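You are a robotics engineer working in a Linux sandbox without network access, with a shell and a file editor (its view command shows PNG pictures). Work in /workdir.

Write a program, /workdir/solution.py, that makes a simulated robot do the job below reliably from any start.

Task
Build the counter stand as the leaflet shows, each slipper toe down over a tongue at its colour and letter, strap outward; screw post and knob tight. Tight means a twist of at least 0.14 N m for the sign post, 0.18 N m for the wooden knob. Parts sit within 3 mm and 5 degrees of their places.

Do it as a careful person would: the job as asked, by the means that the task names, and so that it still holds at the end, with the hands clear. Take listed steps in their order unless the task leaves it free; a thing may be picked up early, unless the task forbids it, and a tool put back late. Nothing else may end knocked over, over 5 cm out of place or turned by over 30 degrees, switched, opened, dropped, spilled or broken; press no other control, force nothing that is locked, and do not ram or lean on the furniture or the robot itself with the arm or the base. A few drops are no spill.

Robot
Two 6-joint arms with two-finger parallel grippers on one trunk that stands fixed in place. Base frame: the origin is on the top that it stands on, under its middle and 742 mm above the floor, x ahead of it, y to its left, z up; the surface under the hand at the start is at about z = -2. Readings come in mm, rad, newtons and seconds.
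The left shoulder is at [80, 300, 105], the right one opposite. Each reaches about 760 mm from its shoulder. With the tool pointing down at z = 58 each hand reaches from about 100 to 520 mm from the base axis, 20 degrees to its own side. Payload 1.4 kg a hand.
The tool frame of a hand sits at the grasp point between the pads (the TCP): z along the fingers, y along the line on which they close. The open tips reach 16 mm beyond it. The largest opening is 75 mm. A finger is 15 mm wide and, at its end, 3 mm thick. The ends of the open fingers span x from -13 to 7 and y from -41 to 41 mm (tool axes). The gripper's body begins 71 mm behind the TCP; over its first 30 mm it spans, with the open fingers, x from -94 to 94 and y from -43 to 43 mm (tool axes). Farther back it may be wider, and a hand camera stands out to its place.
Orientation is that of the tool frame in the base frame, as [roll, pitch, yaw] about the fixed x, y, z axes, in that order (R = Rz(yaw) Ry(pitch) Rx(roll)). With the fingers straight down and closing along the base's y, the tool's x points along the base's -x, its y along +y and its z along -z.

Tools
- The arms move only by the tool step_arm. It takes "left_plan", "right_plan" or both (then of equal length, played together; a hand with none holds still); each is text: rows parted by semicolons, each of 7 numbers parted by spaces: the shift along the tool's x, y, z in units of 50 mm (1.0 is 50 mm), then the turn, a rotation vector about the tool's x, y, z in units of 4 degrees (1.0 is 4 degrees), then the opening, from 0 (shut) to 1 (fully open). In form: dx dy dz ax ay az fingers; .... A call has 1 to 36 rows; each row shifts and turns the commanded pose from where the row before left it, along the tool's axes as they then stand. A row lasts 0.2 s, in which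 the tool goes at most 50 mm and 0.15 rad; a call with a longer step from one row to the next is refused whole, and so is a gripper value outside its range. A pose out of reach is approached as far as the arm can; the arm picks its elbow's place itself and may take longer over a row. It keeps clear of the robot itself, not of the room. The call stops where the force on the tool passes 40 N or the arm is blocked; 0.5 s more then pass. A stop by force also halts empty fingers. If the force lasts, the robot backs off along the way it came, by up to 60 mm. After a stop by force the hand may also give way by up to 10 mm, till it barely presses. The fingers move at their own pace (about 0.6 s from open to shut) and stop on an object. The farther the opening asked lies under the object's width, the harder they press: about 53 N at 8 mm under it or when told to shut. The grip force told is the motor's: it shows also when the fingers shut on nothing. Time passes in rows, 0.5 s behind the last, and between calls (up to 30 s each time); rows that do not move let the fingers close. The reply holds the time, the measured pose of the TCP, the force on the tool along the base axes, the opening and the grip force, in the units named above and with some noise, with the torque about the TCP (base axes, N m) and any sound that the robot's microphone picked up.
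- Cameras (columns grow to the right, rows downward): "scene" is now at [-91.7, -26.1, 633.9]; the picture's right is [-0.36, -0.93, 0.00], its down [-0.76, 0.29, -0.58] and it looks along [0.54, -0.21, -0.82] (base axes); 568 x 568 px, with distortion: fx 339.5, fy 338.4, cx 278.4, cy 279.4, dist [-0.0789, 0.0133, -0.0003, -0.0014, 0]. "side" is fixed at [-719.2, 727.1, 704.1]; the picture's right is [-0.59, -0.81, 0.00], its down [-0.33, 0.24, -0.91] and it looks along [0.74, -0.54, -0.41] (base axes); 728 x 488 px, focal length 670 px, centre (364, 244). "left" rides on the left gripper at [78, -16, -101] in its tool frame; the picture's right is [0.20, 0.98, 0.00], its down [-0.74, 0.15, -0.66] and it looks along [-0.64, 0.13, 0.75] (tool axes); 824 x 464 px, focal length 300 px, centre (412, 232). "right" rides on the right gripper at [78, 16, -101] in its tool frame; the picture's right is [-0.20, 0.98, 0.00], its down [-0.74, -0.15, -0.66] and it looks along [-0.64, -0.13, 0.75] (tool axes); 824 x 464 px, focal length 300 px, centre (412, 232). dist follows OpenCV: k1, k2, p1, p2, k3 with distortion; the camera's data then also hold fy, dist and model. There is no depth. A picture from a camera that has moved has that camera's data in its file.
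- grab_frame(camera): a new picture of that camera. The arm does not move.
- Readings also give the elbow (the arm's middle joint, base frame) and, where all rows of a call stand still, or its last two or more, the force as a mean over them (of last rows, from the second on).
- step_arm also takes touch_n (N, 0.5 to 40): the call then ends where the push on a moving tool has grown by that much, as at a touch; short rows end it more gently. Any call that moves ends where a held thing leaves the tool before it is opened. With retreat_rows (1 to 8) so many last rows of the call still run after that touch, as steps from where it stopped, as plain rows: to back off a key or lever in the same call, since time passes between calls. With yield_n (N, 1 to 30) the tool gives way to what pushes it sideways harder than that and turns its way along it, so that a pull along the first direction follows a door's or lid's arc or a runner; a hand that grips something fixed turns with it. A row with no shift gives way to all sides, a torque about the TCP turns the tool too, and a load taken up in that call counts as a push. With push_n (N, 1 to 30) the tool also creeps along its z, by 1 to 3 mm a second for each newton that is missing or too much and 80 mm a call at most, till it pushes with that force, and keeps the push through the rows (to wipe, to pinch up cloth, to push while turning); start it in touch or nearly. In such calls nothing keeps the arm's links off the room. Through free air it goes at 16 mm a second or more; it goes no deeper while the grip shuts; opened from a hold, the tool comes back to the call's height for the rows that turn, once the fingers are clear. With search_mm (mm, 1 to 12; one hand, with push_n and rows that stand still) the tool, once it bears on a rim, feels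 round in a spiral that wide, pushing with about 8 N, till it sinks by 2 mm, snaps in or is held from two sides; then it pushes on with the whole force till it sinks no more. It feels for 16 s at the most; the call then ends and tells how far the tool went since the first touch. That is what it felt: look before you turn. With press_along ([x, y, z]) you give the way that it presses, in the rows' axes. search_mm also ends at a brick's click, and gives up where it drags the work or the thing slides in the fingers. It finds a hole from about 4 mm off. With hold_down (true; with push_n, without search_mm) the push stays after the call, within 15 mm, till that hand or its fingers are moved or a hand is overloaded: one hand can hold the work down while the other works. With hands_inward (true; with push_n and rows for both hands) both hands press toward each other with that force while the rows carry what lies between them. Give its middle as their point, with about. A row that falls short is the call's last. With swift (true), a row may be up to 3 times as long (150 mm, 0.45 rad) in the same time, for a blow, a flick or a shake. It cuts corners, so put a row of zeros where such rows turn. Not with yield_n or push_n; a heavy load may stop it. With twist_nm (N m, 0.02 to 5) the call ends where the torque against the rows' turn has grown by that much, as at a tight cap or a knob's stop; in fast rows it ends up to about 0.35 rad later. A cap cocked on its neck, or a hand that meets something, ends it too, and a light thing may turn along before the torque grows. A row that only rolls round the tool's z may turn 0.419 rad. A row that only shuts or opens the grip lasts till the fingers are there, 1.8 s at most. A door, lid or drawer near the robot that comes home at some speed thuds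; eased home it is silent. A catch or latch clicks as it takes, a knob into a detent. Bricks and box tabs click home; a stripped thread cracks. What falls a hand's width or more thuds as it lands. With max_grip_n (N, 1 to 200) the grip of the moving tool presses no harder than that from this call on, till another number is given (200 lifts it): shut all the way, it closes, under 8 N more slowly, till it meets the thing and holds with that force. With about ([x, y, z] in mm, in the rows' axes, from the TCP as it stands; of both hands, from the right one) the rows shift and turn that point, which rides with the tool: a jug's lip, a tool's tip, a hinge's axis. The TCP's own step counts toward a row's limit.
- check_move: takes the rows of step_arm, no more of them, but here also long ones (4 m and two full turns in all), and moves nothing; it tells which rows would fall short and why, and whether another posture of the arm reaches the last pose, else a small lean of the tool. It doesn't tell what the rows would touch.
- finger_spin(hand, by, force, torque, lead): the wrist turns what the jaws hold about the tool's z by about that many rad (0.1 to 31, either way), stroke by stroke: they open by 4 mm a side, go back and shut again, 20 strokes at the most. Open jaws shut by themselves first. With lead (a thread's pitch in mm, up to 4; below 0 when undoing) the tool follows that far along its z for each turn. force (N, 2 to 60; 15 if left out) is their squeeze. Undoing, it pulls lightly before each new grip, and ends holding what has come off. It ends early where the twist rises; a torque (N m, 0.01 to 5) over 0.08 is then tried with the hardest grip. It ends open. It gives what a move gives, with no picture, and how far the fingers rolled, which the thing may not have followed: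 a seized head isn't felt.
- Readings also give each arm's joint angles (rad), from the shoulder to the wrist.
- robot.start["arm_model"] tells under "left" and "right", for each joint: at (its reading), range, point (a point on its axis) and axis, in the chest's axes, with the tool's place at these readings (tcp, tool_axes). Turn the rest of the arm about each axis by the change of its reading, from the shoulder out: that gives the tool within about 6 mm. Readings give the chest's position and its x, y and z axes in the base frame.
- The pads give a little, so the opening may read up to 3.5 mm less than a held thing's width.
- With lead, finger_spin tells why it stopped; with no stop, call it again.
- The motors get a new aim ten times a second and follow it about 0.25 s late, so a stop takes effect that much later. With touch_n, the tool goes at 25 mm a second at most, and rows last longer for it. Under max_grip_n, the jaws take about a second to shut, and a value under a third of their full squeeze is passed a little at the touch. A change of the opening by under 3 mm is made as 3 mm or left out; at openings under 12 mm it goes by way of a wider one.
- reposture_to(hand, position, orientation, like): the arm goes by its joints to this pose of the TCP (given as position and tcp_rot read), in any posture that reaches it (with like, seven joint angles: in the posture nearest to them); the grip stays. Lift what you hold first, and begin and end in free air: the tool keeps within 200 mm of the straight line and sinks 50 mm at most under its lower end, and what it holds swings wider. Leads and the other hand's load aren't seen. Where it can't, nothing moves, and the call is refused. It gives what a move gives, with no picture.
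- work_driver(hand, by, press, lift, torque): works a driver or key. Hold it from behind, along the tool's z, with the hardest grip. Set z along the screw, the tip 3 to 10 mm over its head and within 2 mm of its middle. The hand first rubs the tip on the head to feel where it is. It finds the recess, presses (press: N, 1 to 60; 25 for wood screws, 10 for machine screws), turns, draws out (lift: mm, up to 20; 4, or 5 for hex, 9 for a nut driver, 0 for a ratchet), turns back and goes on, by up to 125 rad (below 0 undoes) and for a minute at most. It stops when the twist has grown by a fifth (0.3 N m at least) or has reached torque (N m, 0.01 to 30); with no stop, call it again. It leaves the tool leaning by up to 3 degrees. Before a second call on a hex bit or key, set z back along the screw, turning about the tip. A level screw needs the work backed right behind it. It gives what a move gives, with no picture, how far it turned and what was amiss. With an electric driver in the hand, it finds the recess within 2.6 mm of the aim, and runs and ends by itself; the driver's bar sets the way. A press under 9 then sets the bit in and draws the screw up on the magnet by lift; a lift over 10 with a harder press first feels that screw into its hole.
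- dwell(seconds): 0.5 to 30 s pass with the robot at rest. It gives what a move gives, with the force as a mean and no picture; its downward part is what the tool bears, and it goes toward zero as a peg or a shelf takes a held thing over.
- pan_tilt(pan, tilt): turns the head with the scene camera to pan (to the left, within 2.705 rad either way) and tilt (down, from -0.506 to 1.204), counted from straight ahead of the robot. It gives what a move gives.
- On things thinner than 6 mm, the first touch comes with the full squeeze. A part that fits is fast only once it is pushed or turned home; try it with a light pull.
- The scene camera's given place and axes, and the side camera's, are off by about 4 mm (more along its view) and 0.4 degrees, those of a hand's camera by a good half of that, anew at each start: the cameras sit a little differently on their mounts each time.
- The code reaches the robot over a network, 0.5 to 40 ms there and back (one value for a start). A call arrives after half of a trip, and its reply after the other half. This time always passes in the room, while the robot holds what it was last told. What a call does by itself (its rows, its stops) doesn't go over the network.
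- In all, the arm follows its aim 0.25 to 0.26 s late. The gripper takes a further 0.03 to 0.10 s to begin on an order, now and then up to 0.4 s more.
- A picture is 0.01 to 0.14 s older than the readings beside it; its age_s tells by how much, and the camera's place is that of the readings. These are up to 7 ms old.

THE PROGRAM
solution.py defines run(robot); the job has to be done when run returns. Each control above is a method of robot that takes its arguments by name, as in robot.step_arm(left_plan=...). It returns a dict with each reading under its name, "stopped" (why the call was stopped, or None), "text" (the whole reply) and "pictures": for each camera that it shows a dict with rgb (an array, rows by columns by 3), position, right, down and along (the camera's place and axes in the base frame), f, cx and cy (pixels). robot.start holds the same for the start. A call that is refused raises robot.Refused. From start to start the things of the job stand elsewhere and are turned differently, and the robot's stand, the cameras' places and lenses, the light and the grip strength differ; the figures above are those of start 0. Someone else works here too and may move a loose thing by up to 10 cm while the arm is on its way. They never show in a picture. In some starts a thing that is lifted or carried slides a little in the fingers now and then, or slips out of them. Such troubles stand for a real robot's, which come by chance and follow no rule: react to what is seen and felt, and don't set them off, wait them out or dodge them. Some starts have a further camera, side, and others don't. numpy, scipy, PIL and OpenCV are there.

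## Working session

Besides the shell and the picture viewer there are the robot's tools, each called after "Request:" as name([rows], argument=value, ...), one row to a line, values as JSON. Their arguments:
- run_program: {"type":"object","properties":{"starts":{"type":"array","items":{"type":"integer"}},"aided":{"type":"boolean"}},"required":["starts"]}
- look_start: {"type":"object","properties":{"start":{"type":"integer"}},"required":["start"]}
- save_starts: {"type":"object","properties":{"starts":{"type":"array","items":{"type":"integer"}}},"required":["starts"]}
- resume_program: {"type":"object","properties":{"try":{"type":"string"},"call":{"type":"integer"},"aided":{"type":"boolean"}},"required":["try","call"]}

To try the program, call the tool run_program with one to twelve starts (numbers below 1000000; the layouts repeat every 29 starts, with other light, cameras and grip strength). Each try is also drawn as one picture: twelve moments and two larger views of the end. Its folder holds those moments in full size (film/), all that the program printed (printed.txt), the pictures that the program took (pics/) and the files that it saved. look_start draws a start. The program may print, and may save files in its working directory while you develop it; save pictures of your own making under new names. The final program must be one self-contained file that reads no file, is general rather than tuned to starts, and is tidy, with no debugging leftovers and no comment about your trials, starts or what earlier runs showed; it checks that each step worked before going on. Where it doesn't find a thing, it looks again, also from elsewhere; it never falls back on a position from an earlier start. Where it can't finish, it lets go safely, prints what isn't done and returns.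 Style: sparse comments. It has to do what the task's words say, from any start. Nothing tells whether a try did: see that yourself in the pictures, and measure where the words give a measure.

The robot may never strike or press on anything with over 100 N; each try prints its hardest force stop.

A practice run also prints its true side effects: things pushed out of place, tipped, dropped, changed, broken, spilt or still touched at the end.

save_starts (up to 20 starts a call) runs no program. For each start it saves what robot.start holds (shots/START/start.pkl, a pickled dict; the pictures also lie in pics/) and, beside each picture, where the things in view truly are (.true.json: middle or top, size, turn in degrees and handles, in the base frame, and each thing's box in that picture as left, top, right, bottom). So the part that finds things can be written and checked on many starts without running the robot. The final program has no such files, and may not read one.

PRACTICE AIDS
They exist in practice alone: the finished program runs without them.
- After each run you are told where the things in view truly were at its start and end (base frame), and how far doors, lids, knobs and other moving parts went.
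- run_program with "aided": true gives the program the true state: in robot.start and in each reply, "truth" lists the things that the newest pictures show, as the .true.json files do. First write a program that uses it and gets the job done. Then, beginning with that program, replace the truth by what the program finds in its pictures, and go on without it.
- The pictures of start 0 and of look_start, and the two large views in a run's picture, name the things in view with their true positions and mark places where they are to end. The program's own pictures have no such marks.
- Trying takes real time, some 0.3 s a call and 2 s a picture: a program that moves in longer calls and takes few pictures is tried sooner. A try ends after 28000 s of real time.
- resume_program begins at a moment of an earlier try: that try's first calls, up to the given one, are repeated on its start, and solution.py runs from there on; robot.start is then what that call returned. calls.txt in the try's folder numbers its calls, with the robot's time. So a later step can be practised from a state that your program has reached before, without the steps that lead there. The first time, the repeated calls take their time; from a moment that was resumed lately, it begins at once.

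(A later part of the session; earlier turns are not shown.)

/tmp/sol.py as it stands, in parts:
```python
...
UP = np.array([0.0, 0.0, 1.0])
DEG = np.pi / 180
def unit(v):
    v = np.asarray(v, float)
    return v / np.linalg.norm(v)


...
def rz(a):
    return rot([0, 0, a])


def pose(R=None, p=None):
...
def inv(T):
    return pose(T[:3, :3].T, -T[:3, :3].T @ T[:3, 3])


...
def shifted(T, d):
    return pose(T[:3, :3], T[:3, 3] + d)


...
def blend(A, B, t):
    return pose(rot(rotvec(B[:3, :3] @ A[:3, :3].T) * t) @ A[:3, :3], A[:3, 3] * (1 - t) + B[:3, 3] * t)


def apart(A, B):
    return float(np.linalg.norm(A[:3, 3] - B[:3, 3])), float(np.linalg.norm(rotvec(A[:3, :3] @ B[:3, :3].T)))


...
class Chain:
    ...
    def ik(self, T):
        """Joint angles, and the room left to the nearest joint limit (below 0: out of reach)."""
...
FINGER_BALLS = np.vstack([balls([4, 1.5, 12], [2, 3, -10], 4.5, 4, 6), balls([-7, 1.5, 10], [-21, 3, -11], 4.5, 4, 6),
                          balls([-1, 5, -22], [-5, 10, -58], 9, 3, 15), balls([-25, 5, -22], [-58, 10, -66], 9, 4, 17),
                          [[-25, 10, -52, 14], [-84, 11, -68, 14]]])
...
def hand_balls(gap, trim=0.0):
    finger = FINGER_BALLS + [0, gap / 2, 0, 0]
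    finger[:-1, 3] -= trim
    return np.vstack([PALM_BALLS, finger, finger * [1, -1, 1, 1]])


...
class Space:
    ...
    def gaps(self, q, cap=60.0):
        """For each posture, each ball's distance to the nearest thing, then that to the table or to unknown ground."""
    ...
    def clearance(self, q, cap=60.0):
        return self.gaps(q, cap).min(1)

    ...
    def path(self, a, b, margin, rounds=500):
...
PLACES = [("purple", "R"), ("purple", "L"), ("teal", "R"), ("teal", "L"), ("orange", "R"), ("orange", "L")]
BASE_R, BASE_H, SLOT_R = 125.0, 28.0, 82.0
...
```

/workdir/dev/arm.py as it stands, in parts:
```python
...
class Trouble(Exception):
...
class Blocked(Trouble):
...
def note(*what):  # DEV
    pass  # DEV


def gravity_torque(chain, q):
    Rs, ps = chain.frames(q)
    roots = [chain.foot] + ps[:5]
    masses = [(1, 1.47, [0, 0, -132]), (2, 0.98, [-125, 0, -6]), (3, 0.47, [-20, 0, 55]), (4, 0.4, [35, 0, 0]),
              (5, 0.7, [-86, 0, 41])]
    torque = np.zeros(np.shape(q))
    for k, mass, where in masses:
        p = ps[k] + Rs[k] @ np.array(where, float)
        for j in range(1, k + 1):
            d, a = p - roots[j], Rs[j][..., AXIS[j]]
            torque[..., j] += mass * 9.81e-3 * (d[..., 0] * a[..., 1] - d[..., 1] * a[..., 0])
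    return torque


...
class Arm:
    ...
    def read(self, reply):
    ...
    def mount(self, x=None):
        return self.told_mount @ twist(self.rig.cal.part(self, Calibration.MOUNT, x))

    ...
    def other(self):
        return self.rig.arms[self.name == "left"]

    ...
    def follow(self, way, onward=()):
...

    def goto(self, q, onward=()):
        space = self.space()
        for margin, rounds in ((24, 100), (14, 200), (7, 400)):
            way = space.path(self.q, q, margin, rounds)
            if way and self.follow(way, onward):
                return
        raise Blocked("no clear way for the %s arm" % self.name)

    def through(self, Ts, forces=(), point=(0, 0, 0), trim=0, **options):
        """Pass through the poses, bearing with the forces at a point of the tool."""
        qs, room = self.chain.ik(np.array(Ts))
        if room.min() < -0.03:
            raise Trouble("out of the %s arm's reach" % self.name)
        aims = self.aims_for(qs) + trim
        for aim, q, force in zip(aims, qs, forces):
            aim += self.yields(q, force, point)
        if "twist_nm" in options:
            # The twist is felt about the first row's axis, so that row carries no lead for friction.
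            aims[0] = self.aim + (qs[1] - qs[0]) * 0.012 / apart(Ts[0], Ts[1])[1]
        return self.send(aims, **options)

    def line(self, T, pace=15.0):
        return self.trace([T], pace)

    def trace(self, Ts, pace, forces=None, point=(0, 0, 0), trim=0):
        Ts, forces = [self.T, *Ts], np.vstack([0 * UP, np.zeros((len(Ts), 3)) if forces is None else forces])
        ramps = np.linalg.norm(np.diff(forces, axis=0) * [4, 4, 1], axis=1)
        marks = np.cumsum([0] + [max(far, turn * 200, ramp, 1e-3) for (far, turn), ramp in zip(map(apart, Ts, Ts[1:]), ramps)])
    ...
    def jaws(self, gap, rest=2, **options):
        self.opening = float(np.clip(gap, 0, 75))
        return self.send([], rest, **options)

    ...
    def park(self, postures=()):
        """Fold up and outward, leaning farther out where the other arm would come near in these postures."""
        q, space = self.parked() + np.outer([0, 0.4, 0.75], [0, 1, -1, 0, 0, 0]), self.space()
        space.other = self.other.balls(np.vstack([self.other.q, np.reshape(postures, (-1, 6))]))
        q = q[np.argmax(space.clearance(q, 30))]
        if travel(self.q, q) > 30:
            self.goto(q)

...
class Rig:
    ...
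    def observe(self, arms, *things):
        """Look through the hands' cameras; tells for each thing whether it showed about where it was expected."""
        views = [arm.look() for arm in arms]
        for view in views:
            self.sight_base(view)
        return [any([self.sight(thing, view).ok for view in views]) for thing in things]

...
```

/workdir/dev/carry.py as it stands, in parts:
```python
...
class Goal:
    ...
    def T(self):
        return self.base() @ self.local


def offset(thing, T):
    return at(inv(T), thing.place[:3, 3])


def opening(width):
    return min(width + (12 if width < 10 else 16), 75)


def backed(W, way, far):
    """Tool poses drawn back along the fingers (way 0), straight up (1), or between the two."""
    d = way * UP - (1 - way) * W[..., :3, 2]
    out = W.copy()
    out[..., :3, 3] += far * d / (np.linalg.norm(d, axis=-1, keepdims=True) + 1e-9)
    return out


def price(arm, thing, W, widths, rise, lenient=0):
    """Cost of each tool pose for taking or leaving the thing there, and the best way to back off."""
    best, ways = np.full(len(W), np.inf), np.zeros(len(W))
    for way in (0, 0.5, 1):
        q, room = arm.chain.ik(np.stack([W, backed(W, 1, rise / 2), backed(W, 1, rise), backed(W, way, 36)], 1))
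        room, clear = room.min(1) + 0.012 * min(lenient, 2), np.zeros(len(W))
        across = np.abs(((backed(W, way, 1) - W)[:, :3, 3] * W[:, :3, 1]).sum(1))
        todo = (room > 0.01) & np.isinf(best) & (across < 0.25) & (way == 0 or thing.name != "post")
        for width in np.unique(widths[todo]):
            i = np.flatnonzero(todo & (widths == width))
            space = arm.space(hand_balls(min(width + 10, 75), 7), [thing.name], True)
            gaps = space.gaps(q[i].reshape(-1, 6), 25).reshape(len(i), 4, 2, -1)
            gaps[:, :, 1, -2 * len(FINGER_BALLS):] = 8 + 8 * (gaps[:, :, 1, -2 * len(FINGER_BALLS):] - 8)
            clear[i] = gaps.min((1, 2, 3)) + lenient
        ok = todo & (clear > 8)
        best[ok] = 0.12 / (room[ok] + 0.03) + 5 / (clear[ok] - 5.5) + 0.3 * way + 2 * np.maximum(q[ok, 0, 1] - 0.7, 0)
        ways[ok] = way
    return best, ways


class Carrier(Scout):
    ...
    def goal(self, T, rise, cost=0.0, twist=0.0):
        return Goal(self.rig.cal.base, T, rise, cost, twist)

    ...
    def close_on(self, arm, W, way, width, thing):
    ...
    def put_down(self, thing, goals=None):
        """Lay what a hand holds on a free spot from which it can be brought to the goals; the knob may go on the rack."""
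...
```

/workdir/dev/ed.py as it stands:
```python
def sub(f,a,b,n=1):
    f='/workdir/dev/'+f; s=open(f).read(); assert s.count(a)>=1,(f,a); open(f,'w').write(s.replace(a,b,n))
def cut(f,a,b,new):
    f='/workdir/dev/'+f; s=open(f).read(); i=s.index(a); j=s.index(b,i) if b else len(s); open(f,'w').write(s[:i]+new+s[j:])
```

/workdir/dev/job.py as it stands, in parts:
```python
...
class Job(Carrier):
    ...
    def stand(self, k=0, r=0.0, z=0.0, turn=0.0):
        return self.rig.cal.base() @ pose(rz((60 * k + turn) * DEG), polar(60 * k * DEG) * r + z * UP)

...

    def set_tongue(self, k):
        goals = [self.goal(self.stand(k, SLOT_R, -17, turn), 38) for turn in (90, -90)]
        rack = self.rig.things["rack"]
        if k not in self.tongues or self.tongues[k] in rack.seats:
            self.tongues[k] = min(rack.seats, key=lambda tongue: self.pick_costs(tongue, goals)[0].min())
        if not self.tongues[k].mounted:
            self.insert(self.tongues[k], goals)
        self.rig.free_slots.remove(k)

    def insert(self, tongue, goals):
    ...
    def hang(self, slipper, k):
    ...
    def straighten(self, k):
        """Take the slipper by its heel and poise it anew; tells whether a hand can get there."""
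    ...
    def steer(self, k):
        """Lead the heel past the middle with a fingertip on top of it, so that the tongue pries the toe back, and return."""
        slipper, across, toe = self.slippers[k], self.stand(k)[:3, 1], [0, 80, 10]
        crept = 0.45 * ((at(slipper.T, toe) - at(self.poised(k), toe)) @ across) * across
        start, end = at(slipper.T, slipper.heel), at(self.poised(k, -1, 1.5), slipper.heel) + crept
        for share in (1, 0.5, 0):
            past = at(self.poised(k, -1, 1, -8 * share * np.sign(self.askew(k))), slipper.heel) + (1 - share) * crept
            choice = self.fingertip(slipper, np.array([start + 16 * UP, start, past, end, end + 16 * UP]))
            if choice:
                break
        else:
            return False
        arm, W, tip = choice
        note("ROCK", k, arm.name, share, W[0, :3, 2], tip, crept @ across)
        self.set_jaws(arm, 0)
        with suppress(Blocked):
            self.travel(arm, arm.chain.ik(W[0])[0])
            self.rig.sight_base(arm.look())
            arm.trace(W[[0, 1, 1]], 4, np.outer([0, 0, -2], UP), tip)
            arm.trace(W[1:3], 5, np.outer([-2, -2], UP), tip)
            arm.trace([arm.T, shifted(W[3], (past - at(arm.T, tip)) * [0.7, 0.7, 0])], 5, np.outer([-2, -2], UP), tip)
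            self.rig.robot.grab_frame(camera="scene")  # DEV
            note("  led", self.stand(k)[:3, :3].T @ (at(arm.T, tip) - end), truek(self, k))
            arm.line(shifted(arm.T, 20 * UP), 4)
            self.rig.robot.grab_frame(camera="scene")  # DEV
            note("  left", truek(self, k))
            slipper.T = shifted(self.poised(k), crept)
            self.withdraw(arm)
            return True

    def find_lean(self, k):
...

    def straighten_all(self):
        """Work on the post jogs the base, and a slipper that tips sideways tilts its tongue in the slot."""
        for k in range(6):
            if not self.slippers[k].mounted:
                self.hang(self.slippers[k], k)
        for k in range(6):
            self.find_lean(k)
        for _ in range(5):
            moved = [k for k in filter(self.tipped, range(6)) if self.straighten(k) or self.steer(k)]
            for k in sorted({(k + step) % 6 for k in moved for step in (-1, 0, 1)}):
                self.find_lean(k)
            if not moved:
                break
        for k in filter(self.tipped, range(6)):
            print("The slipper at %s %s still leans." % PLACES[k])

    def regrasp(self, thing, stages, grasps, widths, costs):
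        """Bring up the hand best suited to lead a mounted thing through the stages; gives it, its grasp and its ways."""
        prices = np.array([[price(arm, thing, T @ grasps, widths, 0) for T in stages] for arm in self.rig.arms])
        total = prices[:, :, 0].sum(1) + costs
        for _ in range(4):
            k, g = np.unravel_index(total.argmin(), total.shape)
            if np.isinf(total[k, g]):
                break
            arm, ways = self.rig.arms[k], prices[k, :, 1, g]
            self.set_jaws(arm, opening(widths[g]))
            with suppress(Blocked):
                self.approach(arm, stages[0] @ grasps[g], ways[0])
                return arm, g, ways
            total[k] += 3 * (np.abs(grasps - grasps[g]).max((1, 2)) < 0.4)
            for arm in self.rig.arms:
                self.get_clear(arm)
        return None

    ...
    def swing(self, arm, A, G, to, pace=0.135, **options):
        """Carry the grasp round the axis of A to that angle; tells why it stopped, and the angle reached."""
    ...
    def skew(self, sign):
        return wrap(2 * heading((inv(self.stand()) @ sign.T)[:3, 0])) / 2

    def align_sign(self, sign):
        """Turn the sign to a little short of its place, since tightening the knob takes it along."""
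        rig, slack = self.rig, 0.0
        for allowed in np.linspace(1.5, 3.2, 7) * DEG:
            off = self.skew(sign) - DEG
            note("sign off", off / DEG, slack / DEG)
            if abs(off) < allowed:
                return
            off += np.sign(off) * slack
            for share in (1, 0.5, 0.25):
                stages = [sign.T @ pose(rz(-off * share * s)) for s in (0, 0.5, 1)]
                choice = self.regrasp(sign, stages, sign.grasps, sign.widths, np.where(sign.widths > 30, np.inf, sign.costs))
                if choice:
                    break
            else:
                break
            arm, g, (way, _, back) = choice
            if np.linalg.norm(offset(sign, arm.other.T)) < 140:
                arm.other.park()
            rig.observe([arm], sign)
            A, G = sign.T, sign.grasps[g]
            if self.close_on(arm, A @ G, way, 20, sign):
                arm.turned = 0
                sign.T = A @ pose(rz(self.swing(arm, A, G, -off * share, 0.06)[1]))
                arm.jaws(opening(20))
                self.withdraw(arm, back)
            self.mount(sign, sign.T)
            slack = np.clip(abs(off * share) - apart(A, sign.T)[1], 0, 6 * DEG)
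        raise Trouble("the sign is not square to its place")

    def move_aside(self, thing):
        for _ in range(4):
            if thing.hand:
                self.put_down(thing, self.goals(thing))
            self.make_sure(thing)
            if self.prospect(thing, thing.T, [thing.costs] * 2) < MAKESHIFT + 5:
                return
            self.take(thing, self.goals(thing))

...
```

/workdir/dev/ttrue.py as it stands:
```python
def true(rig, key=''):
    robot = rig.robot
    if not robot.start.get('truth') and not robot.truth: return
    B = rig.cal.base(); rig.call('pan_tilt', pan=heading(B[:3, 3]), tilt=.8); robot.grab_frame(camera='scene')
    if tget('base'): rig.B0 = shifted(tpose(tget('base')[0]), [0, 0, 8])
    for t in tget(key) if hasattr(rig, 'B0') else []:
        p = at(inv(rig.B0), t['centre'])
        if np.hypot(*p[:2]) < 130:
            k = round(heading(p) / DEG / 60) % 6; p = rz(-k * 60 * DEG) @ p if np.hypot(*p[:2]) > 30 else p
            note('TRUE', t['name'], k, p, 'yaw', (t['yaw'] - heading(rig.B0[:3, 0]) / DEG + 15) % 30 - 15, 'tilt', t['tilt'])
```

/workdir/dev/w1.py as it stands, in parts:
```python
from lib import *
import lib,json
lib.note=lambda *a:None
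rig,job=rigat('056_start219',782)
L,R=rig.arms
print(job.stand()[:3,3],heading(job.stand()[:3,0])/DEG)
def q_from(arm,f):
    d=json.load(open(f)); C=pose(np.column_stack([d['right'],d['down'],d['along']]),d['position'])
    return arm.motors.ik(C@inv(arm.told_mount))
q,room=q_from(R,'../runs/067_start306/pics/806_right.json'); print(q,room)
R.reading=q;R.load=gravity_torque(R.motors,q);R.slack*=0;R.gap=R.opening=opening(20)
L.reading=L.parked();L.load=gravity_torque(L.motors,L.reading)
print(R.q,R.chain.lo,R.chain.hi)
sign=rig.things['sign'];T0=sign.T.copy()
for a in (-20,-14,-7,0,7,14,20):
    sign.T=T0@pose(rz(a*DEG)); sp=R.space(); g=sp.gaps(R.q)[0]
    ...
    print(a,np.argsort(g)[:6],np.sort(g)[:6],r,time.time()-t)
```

```bash
cd /workdir; cat dev/m2.py; ls runs/067_start309/pics | grep png | awk -F_ '$1>1090' | sort -n | tr '\n' ' '; cat runs/067_start309/printed.txt
```

```text
import sys,glob,cv2,numpy as np
run,a,b,cols=sys.argv[1],int(sys.argv[2]),int(sys.argv[3]),int(sys.argv[4])
fs=sorted((int(f.split('/')[-1].split('_')[0]),f) for f in glob.glob(f'/workdir/runs/{run}/pics/*.png'))
w=1650//cols; h=w*464//824; ims=[]
for n,f in fs:
    if a<=n<=b:
        im=cv2.resize(cv2.imread(f),(w,h),interpolation=cv2.INTER_AREA); cv2.putText(im,f.split('/')[-1][:-4],(3,14),0,.5,(0,255,255),1); ims.append(im)
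ims+=[0*ims[0]]*(-len(ims)%cols)
cv2.imwrite('/workdir/v/a.jpg',np.vstack([np.hstack(ims[i:i+cols]) for i in range(0,len(ims),cols)]))
1091_left.png 1094_left.png 1097_right.png 1101_right.png 1110_left.png 1119_right.png 1122_right.png 1125_right.png 1128_left.png 1132_right.png 1140_right.png 1143_right.png 1146_left.png 1150_right.png 1158_right.png 1161_right.png 1164_left.png 1168_right.png 1176_right.png 1179_left.png 1182_right.png 1185_right.png 1186_left.png 1187_right.png 1191_left.png 1194_right.png 1197_right.png 1199_scene.png 1202_right.png 1205_left.png 1208_right.png 1211_left.png 1216_left.png 1225_scene.png 1228_right.png 1231_left.png 1234_right.png 1237_right.png 1242_left.png 1247_right.png 1251_right.png 1254_right.png 1257_left.png 1260_right.png 1263_right.png 1270_scene.png 1273_right.png 1276_right.png 1285_scene.png 1289_right.png 1292_right.png 1297_left.png 1300_left.png 1303_left.png 1308_right.png 1311_right.png 1314_right.png 1317_left.png 1319_scene.png 1328_scene.png 1331_right.png 1334_right.png 1339_left.png 1342_left.png 1345_left.png 1348_right.png 1351_left.png 1354_left.png 1361_scene.png 1364_right.png 1367_right.png 1371_scene.png 1372_right.png 1379_scene.png 1383_scene.png 1384_right.png 1391_scene.png 1395_scene.png 1396_right.png 1398_scene.png 1401_right.png 1404_right.png 1406_scene.png 1414_scene.png 1417_right.png 1421_left.png 1425_right.png 1429_right.png 1433_scene.png 1434_right.png 1446_scene.png 1449_right.png 1452_right.png 1456_scene.png 1457_right.png 1466_right.png 1467_left.png 1479_left.png 1480_right.png 1487_left.png 1488_right.png 1500_right.png 1501_left.png 1508_right.png 1509_left.png 1511_right.png 1512_left.png 1514_right.png 1515_left.png 1520_left.png 1521_right.png 1524_right.png 1527_left.png 1530_right.png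 1532_scene.png 1535_right.png 1538_left.png 1541_right.png 1544_right.png 1547_left.png 1550_right.png 1554_scene.png 1555_right.png 1557_scene.png 1560_right.png 1563_right.png 1565_scene.png 1567_scene.png 1574_scene.png 1575_left.png 1585_left.png 1586_right.png 1597_right.png 1598_left.png 1606_right.png 1607_left.png 1609_right.png 1610_left.png 1612_right.png 1613_left.png 1618_left.png 1619_right.png 1622_right.png 1625_left.png 1628_right.png 1630_scene.png 1633_right.png 1636_left.png 1640_right.png 1643_left.png 1645_scene.png 1647_scene.png 1657_scene.png 1660_right.png 1663_right.png 1665_scene.png 1672_scene.png 1675_right.png 1678_right.png 1685_scene.png 1688_right.png 1691_right.png 1696_scene.png 1697_right.png 1705_scene.png 1709_scene.png 1710_right.png 1717_scene.png 1721_scene.png 1722_right.png 1734_scene.png 1737_right.png 1740_right.png 1747_scene.png 1748_left.png 1759_left.png 1760_right.png 1771_right.png 1772_left.png 1780_right.png 1781_left.png 1783_right.png 1784_left.png 1786_right.png 1787_left.png 1792_left.png 1793_right.png 1796_right.png 1799_left.png 1802_right.png 1804_scene.png 1808_right.png 1811_left.png 1814_right.png 1817_right.png 1820_right.png 1822_scene.png 1824_scene.png 1826_scene.png 1831_scene.png 1832_right.png 1843_scene.png 1846_right.png 1850_right.png 1853_left.png 1856_left.png 1858_scene.png 1860_scene.png 1862_scene.png 1864_scene.png 1867_left.png 1870_right.png Setback: the knob slipped out of the fingers
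Setback: the purple slipper 1 did not stay in its place
Setback: no way to bring the purple slipper 1 to its place
Setback: the purple slipper 1 did not stay in its place
Setback: the purple slipper 1 did not stay in its place
Setback: the purple slipper 1 did not stay in its place
Setback: the purple slipper 1 slipped out of the fingers
Setback: neither hand can take the purple slipper 1
Setback: neither hand can take the purple slipper 1
Not done: setting the slippers straight
Not done: a last look at the sign
Stopped: neither hand can take the purple slipper 1
```

```bash
cd /workdir; python3 dev/m2.py 067_start309 1110 1180 4
```

```text
(no output)
```

View /workdir/v/a.jpg

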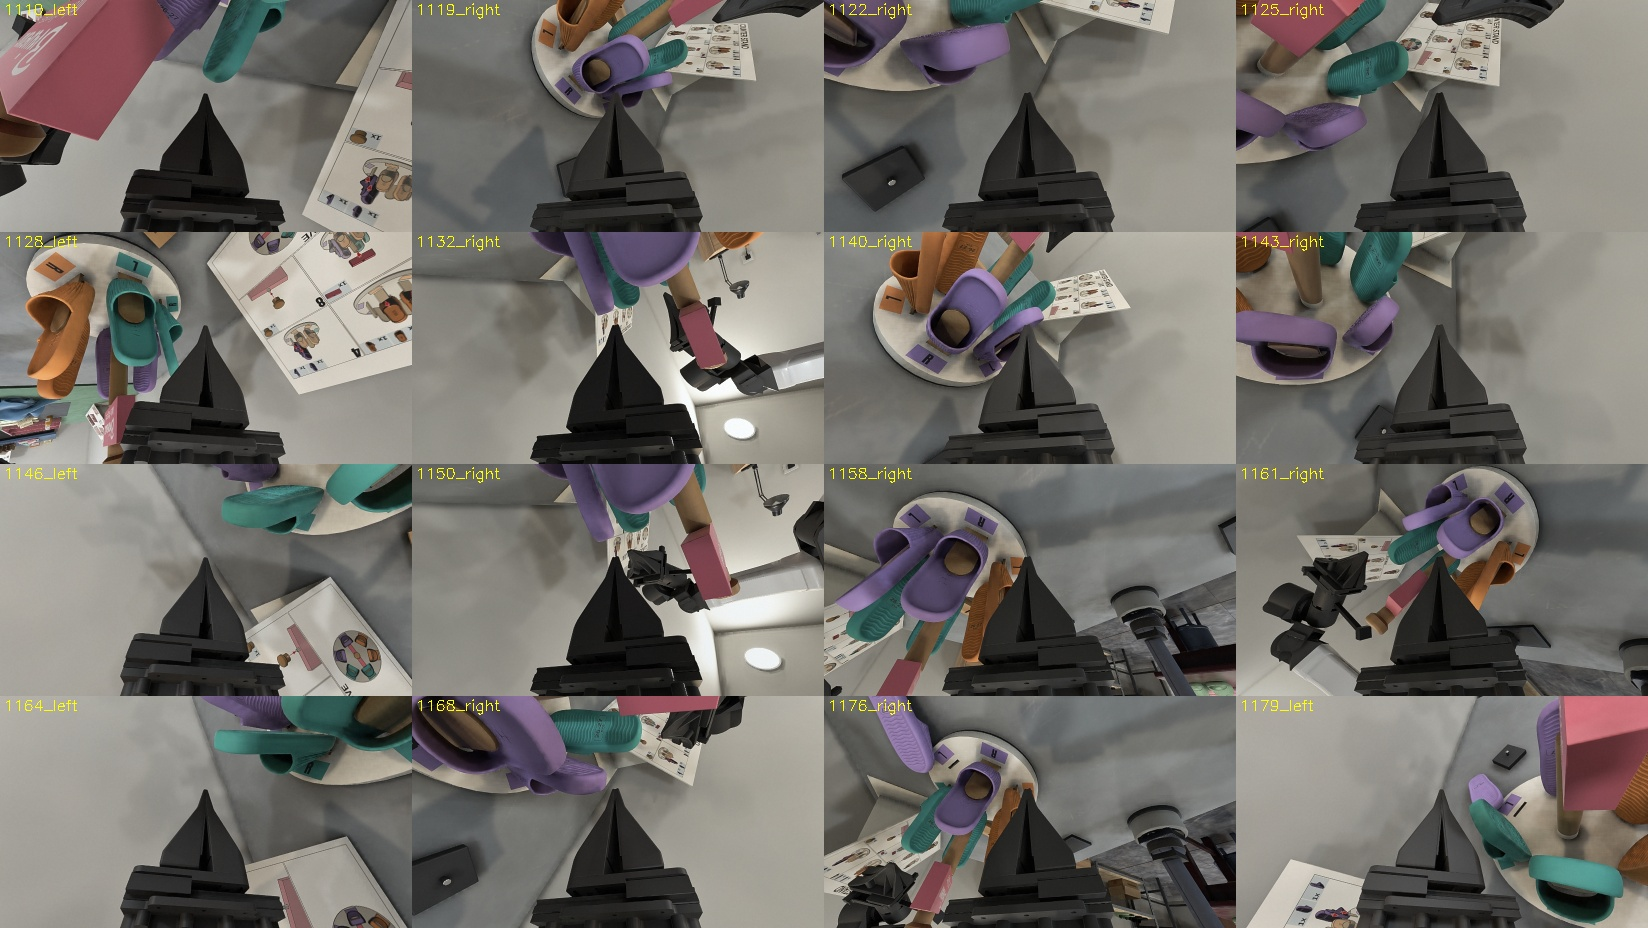

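```bash
cd /workdir/runs; grep -n -A6 "def lie" ../dev/*.py | head -10; for d in 059_start239 059_start242 059_start249 059_start252 064_start261 064_start283 060_start237; do echo $d; for k in $(grep ROCK $d/log.txt | awk '{print $3}' | sort -u); do grep -E "lean\? $k|ROCK $k" $d/log.txt | cut -c1-130; done; done
```

```text
../dev/devtools.py:82:def lie(job, k, T):
../dev/devtools.py-83-    s = 1 if PLACES[k][1] == 'R' else -1
../dev/devtools.py-84-    D = inv(job.hanging(k, 0) @ pose(p=[0, -82, -20.7])) @ T
../dev/devtools.py-85-    c, toe, r = at(D, [0, 0, 24]) - [0, 0, 24], at(D, [0, 82, 10]) - [0, 82, 10], rotvec(D[:3, :3]) / DEG
../dev/devtools.py-86-    return 'mid %.1f %.1f toe %.1f %.1f up %.1f lean %.1f %.1f yaw %.1f' % (c[0] * s, c[2], toe[0] * s, toe[2], -toe[1], r[2] * s, -r[0], r[1] * s)
../dev/devtools.py-87-def truek(job, k):
../dev/devtools.py-88-    rig = job.rig
059_start239
1970.4 lean? 1 128.36 0.86 mid -10.2 8.8 toe 4.6 -1.7 up -0.9 lean -10.6 7.5 yaw 0.4  true 
2015.0 ROCK 1 right 0.50 [0.55 0.71 -0.44] [7.0 -2.0 16.0] 1.94
2116.0 lean? 1 131.94 0.85 mid -0.6 8.3 toe 4.1 -1.5 up -0.2 lean -3.8 6.9 yaw 1.8  true 
2161.8 lean? 1 133.87 0.85 mid -0.7 8.7 toe 4.2 -1.2 up -0.2 lean -3.8 7.0 yaw 1.2  true 
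1979.4 lean? 2 134.98 0.80 mid -10.4 11.2 toe 4.6 1.0 up -1.6 lean -10.7 7.2 yaw 0.3  true 
2038.4 ROCK 2 left 0.50 [0.68 -0.58 -0.46] [7.0 2.0 16.0] -1.92
2121.1 lean? 2 118.55 0.87 mid -11.5 7.3 toe 4.7 -0.4 up 1.7 lean -11.8 5.3 yaw 1.5  true 
2137.2 ROCK 2 left 0.50 [0.72 -0.51 -0.46] [7.0 2.0 16.0] -1.94
2169.1 lean? 2 149.03 0.88 mid 2.4 9.1 toe 3.6 -0.5 up 0.3 lean -1.4 6.8 yaw 2.1  true 
059_start242
1993.1 lean? 5 147.96 0.91 mid 12.2 7.4 toe -5.8 -1.2 up -1.4 lean 14.0 5.5 yaw -5.6  true 
2064.4 ROCK 5 right 1 [0.55 0.69 -0.46] [7.0 2.0 16.0] -2.36
2119.7 lean? 5 131.73 0.91 mid 11.4 9.1 toe -5.8 0.7 up -2.5 lean 13.7 5.2 yaw -6.6  true 
2119.7 ROCK 5 right 1 [0.59 0.64 -0.49] [7.0 2.0 16.0] -2.36
2151.4 lean? 5 135.24 0.92 mid 12.6 7.8 toe -4.6 -0.4 up -1.1 lean 13.7 5.1 yaw -6.3  true 
2151.4 ROCK 5 right 1 [0.60 0.66 -0.46] [0.0 -2.0 15.4] -1.85
2178.6 lean? 5 110.64 0.69 mid 13.2 7.1 toe -5.0 -3.2 up 0.4 lean 13.3 7.2 yaw -1.1  true 
2188.9 lean? 5 48.84 0.51 mid 11.3 4.8 toe -3.3 2.0 up -3.2 lean 10.9 1.7 yaw -3.1  true 
2194.9 lean? 5 97.85 0.70 mid 11.7 7.8 toe -3.1 -2.2 up -2.4 lean 11.5 6.7 yaw -4.2  true 
059_start249
1927.8 lean? 1 131.61 0.79 mid -12.5 9.6 toe 3.6 -1.1 up 0.3 lean -11.3 7.7 yaw -0.9  true 
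1950.5 ROCK 1 right 1 [0.10 0.88 -0.47] [7.0 -2.0 16.0] 1.49
2059.9 lean? 1 144.66 0.84 mid -12.6 9.4 toe 3.2 -1.7 up 1.2 lean -11.4 7.9 yaw 0.4  true 
2078.8 ROCK 1 right 1 [0.15 0.85 -0.50] [7.0 -2.0 16.0] 1.29
2114.4 lean? 1 140.00 0.83 mid -0.6 9.6 toe 2.7 -1.3 up 0.2 lean -2.5 7.7 yaw 0.6  true 
1932.6 lean? 2 118.89 0.78 mid -11.8 8.5 toe 4.8 -2.3 up 0.0 lean -11.5 7.8 yaw -1.3  true 
1972.0 ROCK 2 left 1 [0.36 -0.61 -0.70] [7.0 2.0 16.0] -2.00
2065.1 lean? 2 131.97 0.82 mid 0.4 8.9 toe 2.3 -2.0 up -1.3 lean -1.5 7.7 yaw 0.4  true 
2119.1 lean? 2 138.60 0.88 mid 0.5 8.6 toe 2.4 -2.4 up -1.4 lean -1.6 7.8 yaw 1.0  true 
059_start252
2335.7 lean? 4 53.25 0.39 mid 7.7 9.4 toe -0.0 -1.9 up -0.2 lean 6.7 7.9 yaw -4.8  true 
2338.6 lean? 4 81.12 0.77 mid -10.4 10.3 toe 0.4 1.3 up -2.5 lean -7.9 6.4 yaw 0.7  true 
2342.7 ROCK 4 right 1 [0.56 0.06 -0.83] [7.0 2.0 16.0] -0.09
2370.4 lean? 4 147.39 0.94 mid -10.2 9.3 toe 5.9 1.0 up -0.3 lean -11.6 5.9 yaw 0.6  true 
2374.7 ROCK 4 right 1 [0.54 0.17 -0.83] [7.0 2.0 16.0] -2.51
2416.5 lean? 4 136.80 0.89 mid -11.8 9.3 toe 5.2 0.1 up 0.0 lean -12.1 6.5 yaw 0.1  true 
2418.9 ROCK 4 right 1 [0.54 0.07 -0.84] [7.0 -2.0 16.0] -2.17
2451.0 lean? 4 102.57 0.93 mid 0.2 9.2 toe 4.4 -0.0 up -0.8 lean -2.6 6.6 yaw -1.6  true 
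064_start261
1916.6 lean? 0 115.61 0.89 mid -7.2 10.1 toe 3.7 -1.0 up 0.7 lean -7.5 7.9 yaw -1.1  true 
1985.0 lean? 0 145.87 0.89 mid -8.1 9.6 toe 4.1 -1.1 up 0.3 lean -8.4 7.6 yaw -1.1  true 
2025.4 lean? 0 127.50 0.82 mid -8.5 10.1 toe 3.9 -0.9 up 0.7 lean -8.8 7.8 yaw -0.1  true 
2036.5 ROCK 0 right 1 [0.52 0.11 -0.85] [7.0 -2.0 16.0] -1.64
2059.5 lean? 0 141.25 0.95 mid -0.0 11.1 toe 3.3 -0.3 up 1.1 lean -2.3 8.1 yaw -0.4  true 
1919.1 lean? 1 102.58 0.75 mid -12.2 2.0 toe 2.3 0.4 up 0.6 lean -11.0 0.8 yaw 4.4  true 
1939.1 ROCK 1 right 1 [0.35 0.72 -0.60] [7.0 -2.0 16.0] 0.90
1987.5 lean? 1 137.11 0.89 mid -13.5 8.9 toe 1.8 -0.7 up -2.1 lean -11.4 6.6 yaw 2.3  true 
1998.8 ROCK 1 right 1 [0.37 0.66 -0.65] [7.0 -2.0 16.0] 0.66
2028.3 lean? 1 112.60 0.83 mid 2.2 10.0 toe 3.9 0.2 up 0.7 lean -1.1 7.0 yaw -0.1  true 
2061.8 lean? 1 128.56 0.79 mid 1.2 10.1 toe 1.5 0.6 up -1.3 lean 0.0 6.7 yaw -1.1  true 
1926.1 lean? 2 121.45 0.93 mid -11.4 9.1 toe 3.6 -1.6 up -1.4 lean -10.6 7.7 yaw -0.7  true 
1959.8 ROCK 2 left 1 [0.25 -0.85 -0.47] [0.0 2.0 15.4] -1.47
1990.4 lean? 2 132.21 0.85 mid -1.5 8.8 toe 3.2 -2.3 up -1.5 lean -3.3 7.9 yaw 0.1  true 
2036.5 lean? 2 141.47 0.83 mid -3.6 8.7 toe 2.6 -2.5 up -0.4 lean -4.4 8.0 yaw 0.1  true 
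064_start283
2104.8 lean? 2 147.98 0.95 mid 9.7 9.6 toe -1.4 -0.8 up -0.2 lean 8.5 7.2 yaw -2.6  true 
2180.2 ROCK 2 left 1 [0.35 -0.58 -0.74] [7.0 2.0 16.0] 0.46
2300.1 lean? 2 167.40 0.96 mid 11.0 10.0 toe -1.5 -0.6 up 0.9 lean 9.5 7.3 yaw -2.7  true 
2340.3 ROCK 2 left 1 [0.29 -0.59 -0.76] [7.0 2.0 16.0] 0.48
2383.4 lean? 2 120.72 0.80 mid -1.1 9.7 toe -1.0 -0.4 up -1.5 lean 0.7 7.2 yaw -3.4  true 
2426.5 lean? 2 135.65 0.82 mid -0.5 8.7 toe -2.0 -1.9 up -0.5 lean 1.6 7.5 yaw -2.3  true 
060_start237
2217.9 lean? 0 87.43 0.94 mid -10.7 9.3 toe 3.0 -2.2 up -1.9 lean -10.2 8.0 yaw 2.1  true 
2255.4 ROCK 0 left 0 [0.38 -0.80 -0.45] [7.0 -2.0 16.0] -1.20
2321.6 lean? 0 90.90 0.54 mid 7.3 7.2 toe 4.1 -0.4 up -2.3 lean 1.8 5.4 yaw 2.1  true 
2324.3 lean? 0 87.04 0.98 mid 7.8 10.6 toe 1.3 -0.2 up -1.9 lean 4.9 7.7 yaw -1.0  true 
```

```bash
cd /workdir/dev; mkdir -p bak067; cp geo.py kin.py plan.py vis.py models.py parts.py see.py arm.py scout.py carry.py job.py bak067/; grep -n "free_slots\|\.trim\|trim =" geo.py kin.py plan.py vis.py models.py parts.py see.py arm.py scout.py carry.py job.py | grep -v "trim=0"; sed -n 240,250p carry.py; sed -n 334,354p carry.py; cat ed.py
```

```text
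parts.py:141:        self.foot, self.rightness, self.strain, self.trim = None, 0.0, np.eye(4), 0.0
arm.py:452:        self.reply, self.free_slots, self.resting, self.head = robot.start, list(range(6)), None, np.eye(4)
arm.py:558:        fit = Fit(self.screened(base_outline(self.free_slots), self.cal.base(), view, ["base"], None), view, guess, prior, 4)
job.py:51:        self.rig.free_slots.remove(k)
job.py:91:                trim = arm.settle(poses[0] @ inv(thing.grip), within, thing.grip[:3, 3], 4)
job.py:189:            note("RETAKE", arm.name, slipper.trim, widths[g], self.askew(k))
job.py:195:                self.poise(slipper, k, back, -2, slipper.trim)
job.py:197:                    slipper.trim -= 1.4 * np.sign(self.askew(k))
                self.withdraw(arm)

    def set_jaws(self, arm, gap):
        """Have the empty fingers go to that gap, once nothing lies between them."""
        for _ in range(2):
            if gap < arm.gap and min(arm.space(hand_balls(g)).clearance(arm.q)[0] for g in np.linspace(gap, arm.gap, 4)) < 2:
                self.withdraw(arm)
        arm.opening = gap
        if not gap:
            arm.grip(20)

        return merit > 0.35

    def release(self, thing, way, gap=None):
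        arm = thing.hand
        arm.let_go()
        arm.jaws(gap or min(thing.width + 10, 75))
        self.withdraw(arm, way)

    def withdraw(self, arm, way=None):
        """Back off by the planned way if there is one within reach, else by the clearest."""
        start, shares = arm.T, (0.15, 0.3, 0.6, 1, 1)
        anywhere = [shifted(start, 45 * unit(d)) for d in (-start[:3, 2], UP, *self.rig.rng.normal(size=(200, 3)))]
        for poses in [anywhere] if way is None else [[backed(start, way, far) for far in (36, 48, 60)], anywhere]:
            q, room = arm.chain.ik(np.array([[blend(start, T, s) for s in shares] for T in poses]))
            clear = arm.space().clearance(q.reshape(-1, 6), 12).reshape(room.shape).sum(1)
            clear += arm.space(hand_balls(0)).clearance(q[:, -1], 4) / 2
            if room.min(1).max() > -0.02:
                return arm.line(poses[np.argmax(np.where(room.min(1) > -0.02, clear, -np.inf))], 12)

    def put_down(self, thing, goals=None):
        """Lay what a hand holds on a free spot from which it can be brought to the goals; the knob may go on the rack."""
def sub(f,a,b,n=1):
    f='/workdir/dev/'+f; s=open(f).read(); assert s.count(a)>=1,(f,a); open(f,'w').write(s.replace(a,b,n))
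def cut(f,a,b,new):
    f='/workdir/dev/'+f; s=open(f).read(); i=s.index(a); j=s.index(b,i) if b else len(s); open(f,'w').write(s[:i]+new+s[j:])
```

```bash
cd /workdir/dev; cat > e.py <<'E'
from ed import *
import re
cut('carry.py','    def withdraw(self, arm, way=None):','    def put_down(','')
cut('carry.py','def backed(W, way, far):','def price(','')
sub('arm.py','def gravity_torque(','''def backed(W, way, far):
    """Tool poses drawn back along the fingers (way 0), straight up (1), or between the two."""
    d = way * UP - (1 - way) * W[..., :3, 2]
    out = W.copy()
    out[..., :3, 3] += far * d / (np.linalg.norm(d, axis=-1, keepdims=True) + 1e-9)
    return out


def gravity_torque(''')
cut('arm.py','    def goto(self, q, onward=()):','    def through(','''    def goto(self, q, onward=()):
        space = self.space()
        for margin, rounds in ((24, 100), (14, 200), (7, 400)):
            way = space.path(self.q, q, margin, rounds)
            # The search finds no way out for fingers that lie alongside a thing.
            if not way and margin < 20 and not self.held and self.finger_room() < 8:
                self.withdraw()
                way = space.path(self.q, q, margin, rounds)
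            if way and self.follow(way, onward):
                return
        raise Blocked("no clear way for the %s arm" % self.name)

    def finger_room(self):
        return self.space().gaps(self.q).reshape(2, -1)[0, -2 * len(FINGER_BALLS):].min()

    def withdraw(self, way=None):
        """Back off by the planned way if there is one within reach, else by the clearest."""
        start, shares = self.T, (0.15, 0.3, 0.6, 1, 1)
        anywhere = [shifted(start, 45 * unit(d)) for d in (-start[:3, 2], UP, *self.rig.rng.normal(size=(200, 3)))]
        for poses in [anywhere] if way is None else [[backed(start, way, far) for far in (36, 48, 60)], anywhere]:
            q, room = self.chain.ik(np.array([[blend(start, T, s) for s in shares] for T in poses]))
            clear = self.space().clearance(q.reshape(-1, 6), 12).reshape(room.shape).sum(1)
            clear += self.space(hand_balls(0)).clearance(q[:, -1], 4) / 2
            if room.min(1).max() > -0.02:
                return self.line(poses[np.argmax(np.where(room.min(1) > -0.02, clear, -np.inf))], 12)

''')
for f in ('carry.py','job.py'):
    s=open(f).read(); s=s.replace('self.withdraw(arm)','arm.withdraw()').replace('self.withdraw(arm, ','arm.withdraw('); open(f,'w').write(s)
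cut('job.py','    def align_sign(self, sign):','    def move_aside(','''    def align_sign(self, sign):
        """Turn the sign to a little short of its place, since tightening the knob takes it along."""
        rig, slack = self.rig, 0.0
        by_faces, by_edges = sign.widths < 30, (sign.widths == 50) & (sign.costs <= 1) & (sign.grasps[:, 0, 3] != 0)
        for allowed in np.linspace(1.5, 3.2, 7) * DEG:
            off = self.skew(sign) - DEG
            note("sign off", off / DEG, slack / DEG)
            if abs(off) < allowed:
                return
            off += np.sign(off) * slack
            for usable, share in product((by_faces, by_edges), (1, 0.5, 0.25)):
                stages = [sign.T @ pose(rz(-off * share * s)) for s in (0, 0.5, 1)]
                choice = self.regrasp(sign, stages, sign.grasps, sign.widths, np.where(usable, sign.costs, np.inf))
                if choice:
                    break
            else:
                break
            arm, g, (way, _, back) = choice
            note("  by", arm.name, share, sign.widths[g], sign.grasps[g][:3, 3], sign.grasps[g][:3, 2])
            if np.linalg.norm(offset(sign, arm.other.T)) < 140:
                arm.other.park()
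            rig.observe([arm], sign)
            A, G = sign.T, sign.grasps[g]
            if self.close_on(arm, A @ G, way, sign.widths[g], sign):
                arm.turned = 0
                sign.T = A @ pose(rz(self.swing(arm, A, G, -off * share, 0.06)[1]))
                arm.jaws(opening(sign.widths[g]))
                arm.withdraw(back)
            self.mount(sign, sign.T)
            slack = np.clip(abs(off * share) - apart(A, sign.T)[1], 0, 6 * DEG)
        raise Trouble("the sign is not square to its place")

''')
cut('job.py','    def straighten_all(self):','    def regrasp(','''    def rehang(self, k):
        """A slipper that falls off the stand may take its tongue along."""
        tongue = self.tongues[k]
        if tongue.mounted:
            self.mount(tongue, tongue.T)
        else:
            self.insert(tongue, self.slots(k))
        self.hang(self.slippers[k], k)

    def straighten_all(self):
        """Work on the post jogs the base, and a slipper that tips sideways tilts its tongue in the slot."""
        for k in range(6):
            if not self.slippers[k].mounted:
                self.rehang(k)
        for k in range(6):
            self.find_lean(k)
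        for _ in range(5):
            moved = [k for k in filter(self.tipped, range(6)) if self.straighten(k) or self.steer(k)]
            for k in sorted({(k + step) % 6 for k in moved for step in (-1, 0, 1)}):
                self.find_lean(k)
            if not moved:
                break
        for k in filter(self.tipped, range(6)):
            print("The slipper at %s %s still leans." % PLACES[k])

''')
sub('job.py','''    def set_tongue(self, k):
        goals = [self.goal(self.stand(k, SLOT_R, -17, turn), 38) for turn in (90, -90)]
        rack = self.rig.things["rack"]
''','''    def slots(self, k):
        return [self.goal(self.stand(k, SLOT_R, -17, turn), 38) for turn in (90, -90)]

    def set_tongue(self, k):
        goals, rack = self.slots(k), self.rig.things["rack"]
''')
sub('job.py','''        crept = 0.45 *''','''        # Too much rocking works the tongue out of its slot.
        if slipper.nudges >= 3 or slipper.T[2, 2] < -9.5 * DEG:
            return False
        slipper.nudges += 1
        crept = 0.45 *''')
sub('parts.py','self.foot, self.rightness, self.strain, self.trim = None, 0.0, np.eye(4), 0.0','self.foot, self.rightness, self.strain, self.trim, self.nudges = None, 0.0, np.eye(4), 0.0, 0')
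E
python3 e.py; grep -n "withdraw" devtools.py t15.py cp.py scout.py | head; cat >> w1.py <<'E'
sign.T=T0@pose(rz(-14*DEG))
def line(T,pace=0):
    q=R.chain.ik(T)[0]; print('line',(inv(R.T)@T)[:3,3]); R.reading=R.reading+q-R.q
R.line=line; R.follow=lambda *a:True
print(R.finger_room()); R.park(); print('ok',R.finger_room())
print(np.unique(sign.grasps[(sign.widths==50)&(sign.costs<=1)][:,:3,3].round(3),axis=0), ((sign.widths == 50) & (sign.costs <= 1) & (sign.grasps[:, 0, 3] != 0)).sum(), np.unique(sign.costs[sign.widths==50]))
E
python3 w1.py | tail -14; grep -n -A12 "^def fan" parts.py; grep -n -A22 "^class Thing" parts.py
```

```text
[-0.15  0.11  1.46  1.41  1.21 -1.36] [-2.55 -1.51  0.5  -1.53 -1.47 -2.06] [2.57 2.04 2.98 1.47 1.53 1.97]
-20 [32 31 30 34 35 33] [-2.42 -2.15 -1.32 -1.21  1.55  2.7 ] [False, False, True] 1.1140685081481934
-14 [32 31 34 30 35 33] [3.41 3.55 3.57 3.68 5.21 5.49] [False, False, False] 1.8850882053375244
-7 [49 48 47 51 52 50] [-0.51 -0.16  0.52  0.86  2.56  3.56] [False, False, True] 1.1131575107574463
0 [48 47 51 49 52 50] [-6.99 -5.5  -4.92 -2.39  0.28  3.7 ] [False, False, True] 1.052056074142456
7 [47 48 51 49 52 50] [-11.66  -7.92  -6.04  -2.     0.28   3.91] [True, True, True] 0.24143409729003906
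14 [47 48 51 49 52 50] [-11.15  -8.21  -6.04  -2.56   0.28   3.14] [True, True, True] 0.14556574821472168
20 [51 47 48 49 52 50] [-6.04 -5.87 -3.19 -0.22  0.28  5.13] [True, True, True] 0.02560734748840332
3.414095282756998
line [-44.79   4.26   0.87]
ok 25.450303148199964
[[-40.   0.  25.]
 [  0.   0.  25.]
 [ 40.   0.  25.]] 68 [1.  1.5]
6:def fan(point, closing, first, angles, width, cost=0.0):
7-    """Grasps at one point, the hand swung round the line on which it closes, with its camera on either side."""
8-    closing = np.array(closing, float)
9-    return [(pose(axes(rot(closing * a * DEG) @ first, closing * s), point), width, cost) for a in angles for s in (1, -1)]
10-
11-
12-def above(G, width, level=0.0, up=UP, most=18):
13-    """The grasp drawn back till fingers that come from above keep clear of the level."""
14-    fingers = hand_balls(min(width + 10, 75))[len(PALM_BALLS):]
15-    low, back = (at(G, fingers[:, :3]) @ up - fingers[:, 3]).min(), up - (G[:3, 1] @ up) * G[:3, 1]
16-    return shifted(G, np.clip((level + 2 - low) / np.linalg.norm(back), 0, most) * unit(back)) if G[:3, 2] @ up < -0.2 else G
17-
18-
19:class Thing:
20-    lift, weight = 16.0, 0.1
21-    soft, squeeze, give = False, 200, 6
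22-    swings = pad = ()
23-    rests = [np.eye(4)]
24-    seats = {}
25-    spread = [5, 5, 0.8, 0.1, 0.1, 5]
26-    play = [0.2, 0.2, 2, 0.1, 0.1, 0.1], np.eye(4)
27-    vagueness = variance([0.1, 0.1, 0.2, 0.1, 0.1, 0.3])
28-
29-    def __init__(self, name, colour, pieces, bulk, cloud, grasps):
30-        self.name, self.colour, self.bulk, self.cloud = name, colour, bulk, cloud
31-        self.T = self.hand = self.grip = self.source = self.home = None
32-        self.mounted = self.lost = self.fallen = self.rough = False
33-        self.glimpses, self.drags, self.cramped = [], 0, 0
34-        self.shape(pieces)
35-        if grasps:
36-            grasps, widths, costs = map(np.array, zip(*grasps))
37-            hands = np.array([at(G, hand_balls(width + 18)[:, :3]) for G, width in zip(grasps, widths)])
38-            clear = np.min([(solid_distance(solid, hands) - hand_balls(0, 7)[:, 3]).min(1) for solid in bulk], 0) > 7
39-            clear |= costs >= MAKESHIFT
40-            self.grasps, self.widths, self.costs = grasps[clear], widths[clear], costs[clear]
41-            self.misses = np.zeros((2, len(self.grasps)))
```

```bash
cd /workdir/dev; cat t15.py; cat build.sh
```

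```text
def run(robot):
    rig = restore(robot) if '_CP' in globals() else Rig(robot)
    job = Job(rig); done = getattr(rig, 'done', 0); th = rig.things
    job.tongues, job.slippers = ({k: th[n] for k, n in d.items()} for d in getattr(rig, 'jobstate', ({}, {})))
    for i, (name, step, a) in enumerate(job.steps()):
        if i < done: continue
        rig.tag, rig.done, rig.jobstate = name, i, [{k: t.name for k, t in d.items()} for d in (job.tongues, job.slippers)]
        checkpoint(rig, '%s cpu %d' % (name, time.process_time()))
        reason = job.attempt(step, a)
        if i > 5 and i != 7: true(rig, name.split()[1] if i > 13 or i == 6 else name.split()[3])
        if reason: print('STOP', name, reason); break
    job.clear_hands(); note('END'); true(rig)
cd /workdir/dev; for f in geo kin plan vis models parts see arm scout carry job; do [ -f $f.py ] && { cat $f.py; echo; echo; }; done > ../solution.py; cat devtools.py ttrue.py "$@" >> ../solution.py; echo "run = safe(run)" >> ../solution.py; python3 -m py_compile ../solution.py
```

```bash
cd /workdir/dev; sed -e "s/        if reason: print('STOP', name, reason); break/        if reason: print('STOP', name, reason); break\n        if name == 'the sign':\n            s = th['sign']; s.widths[s.widths < 30] = 31; skew = job.skew; job.skew = lambda s: skew(s) - 30 * DEG\n            note('EDGE TEST', job.attempt(step, a)); job.skew = skew; note('EDGE TEST', job.attempt(step, a)); break/" t15.py > t26.py; tail -5 t26.py; sh build.sh t26.py
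```

```text
        if reason: print('STOP', name, reason); break
        if name == 'the sign':
            s = th['sign']; s.widths[s.widths < 30] = 31; skew = job.skew; job.skew = lambda s: skew(s) - 30 * DEG
            note('EDGE TEST', job.attempt(step, a)); job.skew = skew; note('EDGE TEST', job.attempt(step, a)); break
    job.clear_hands(); note('END'); true(rig)
```

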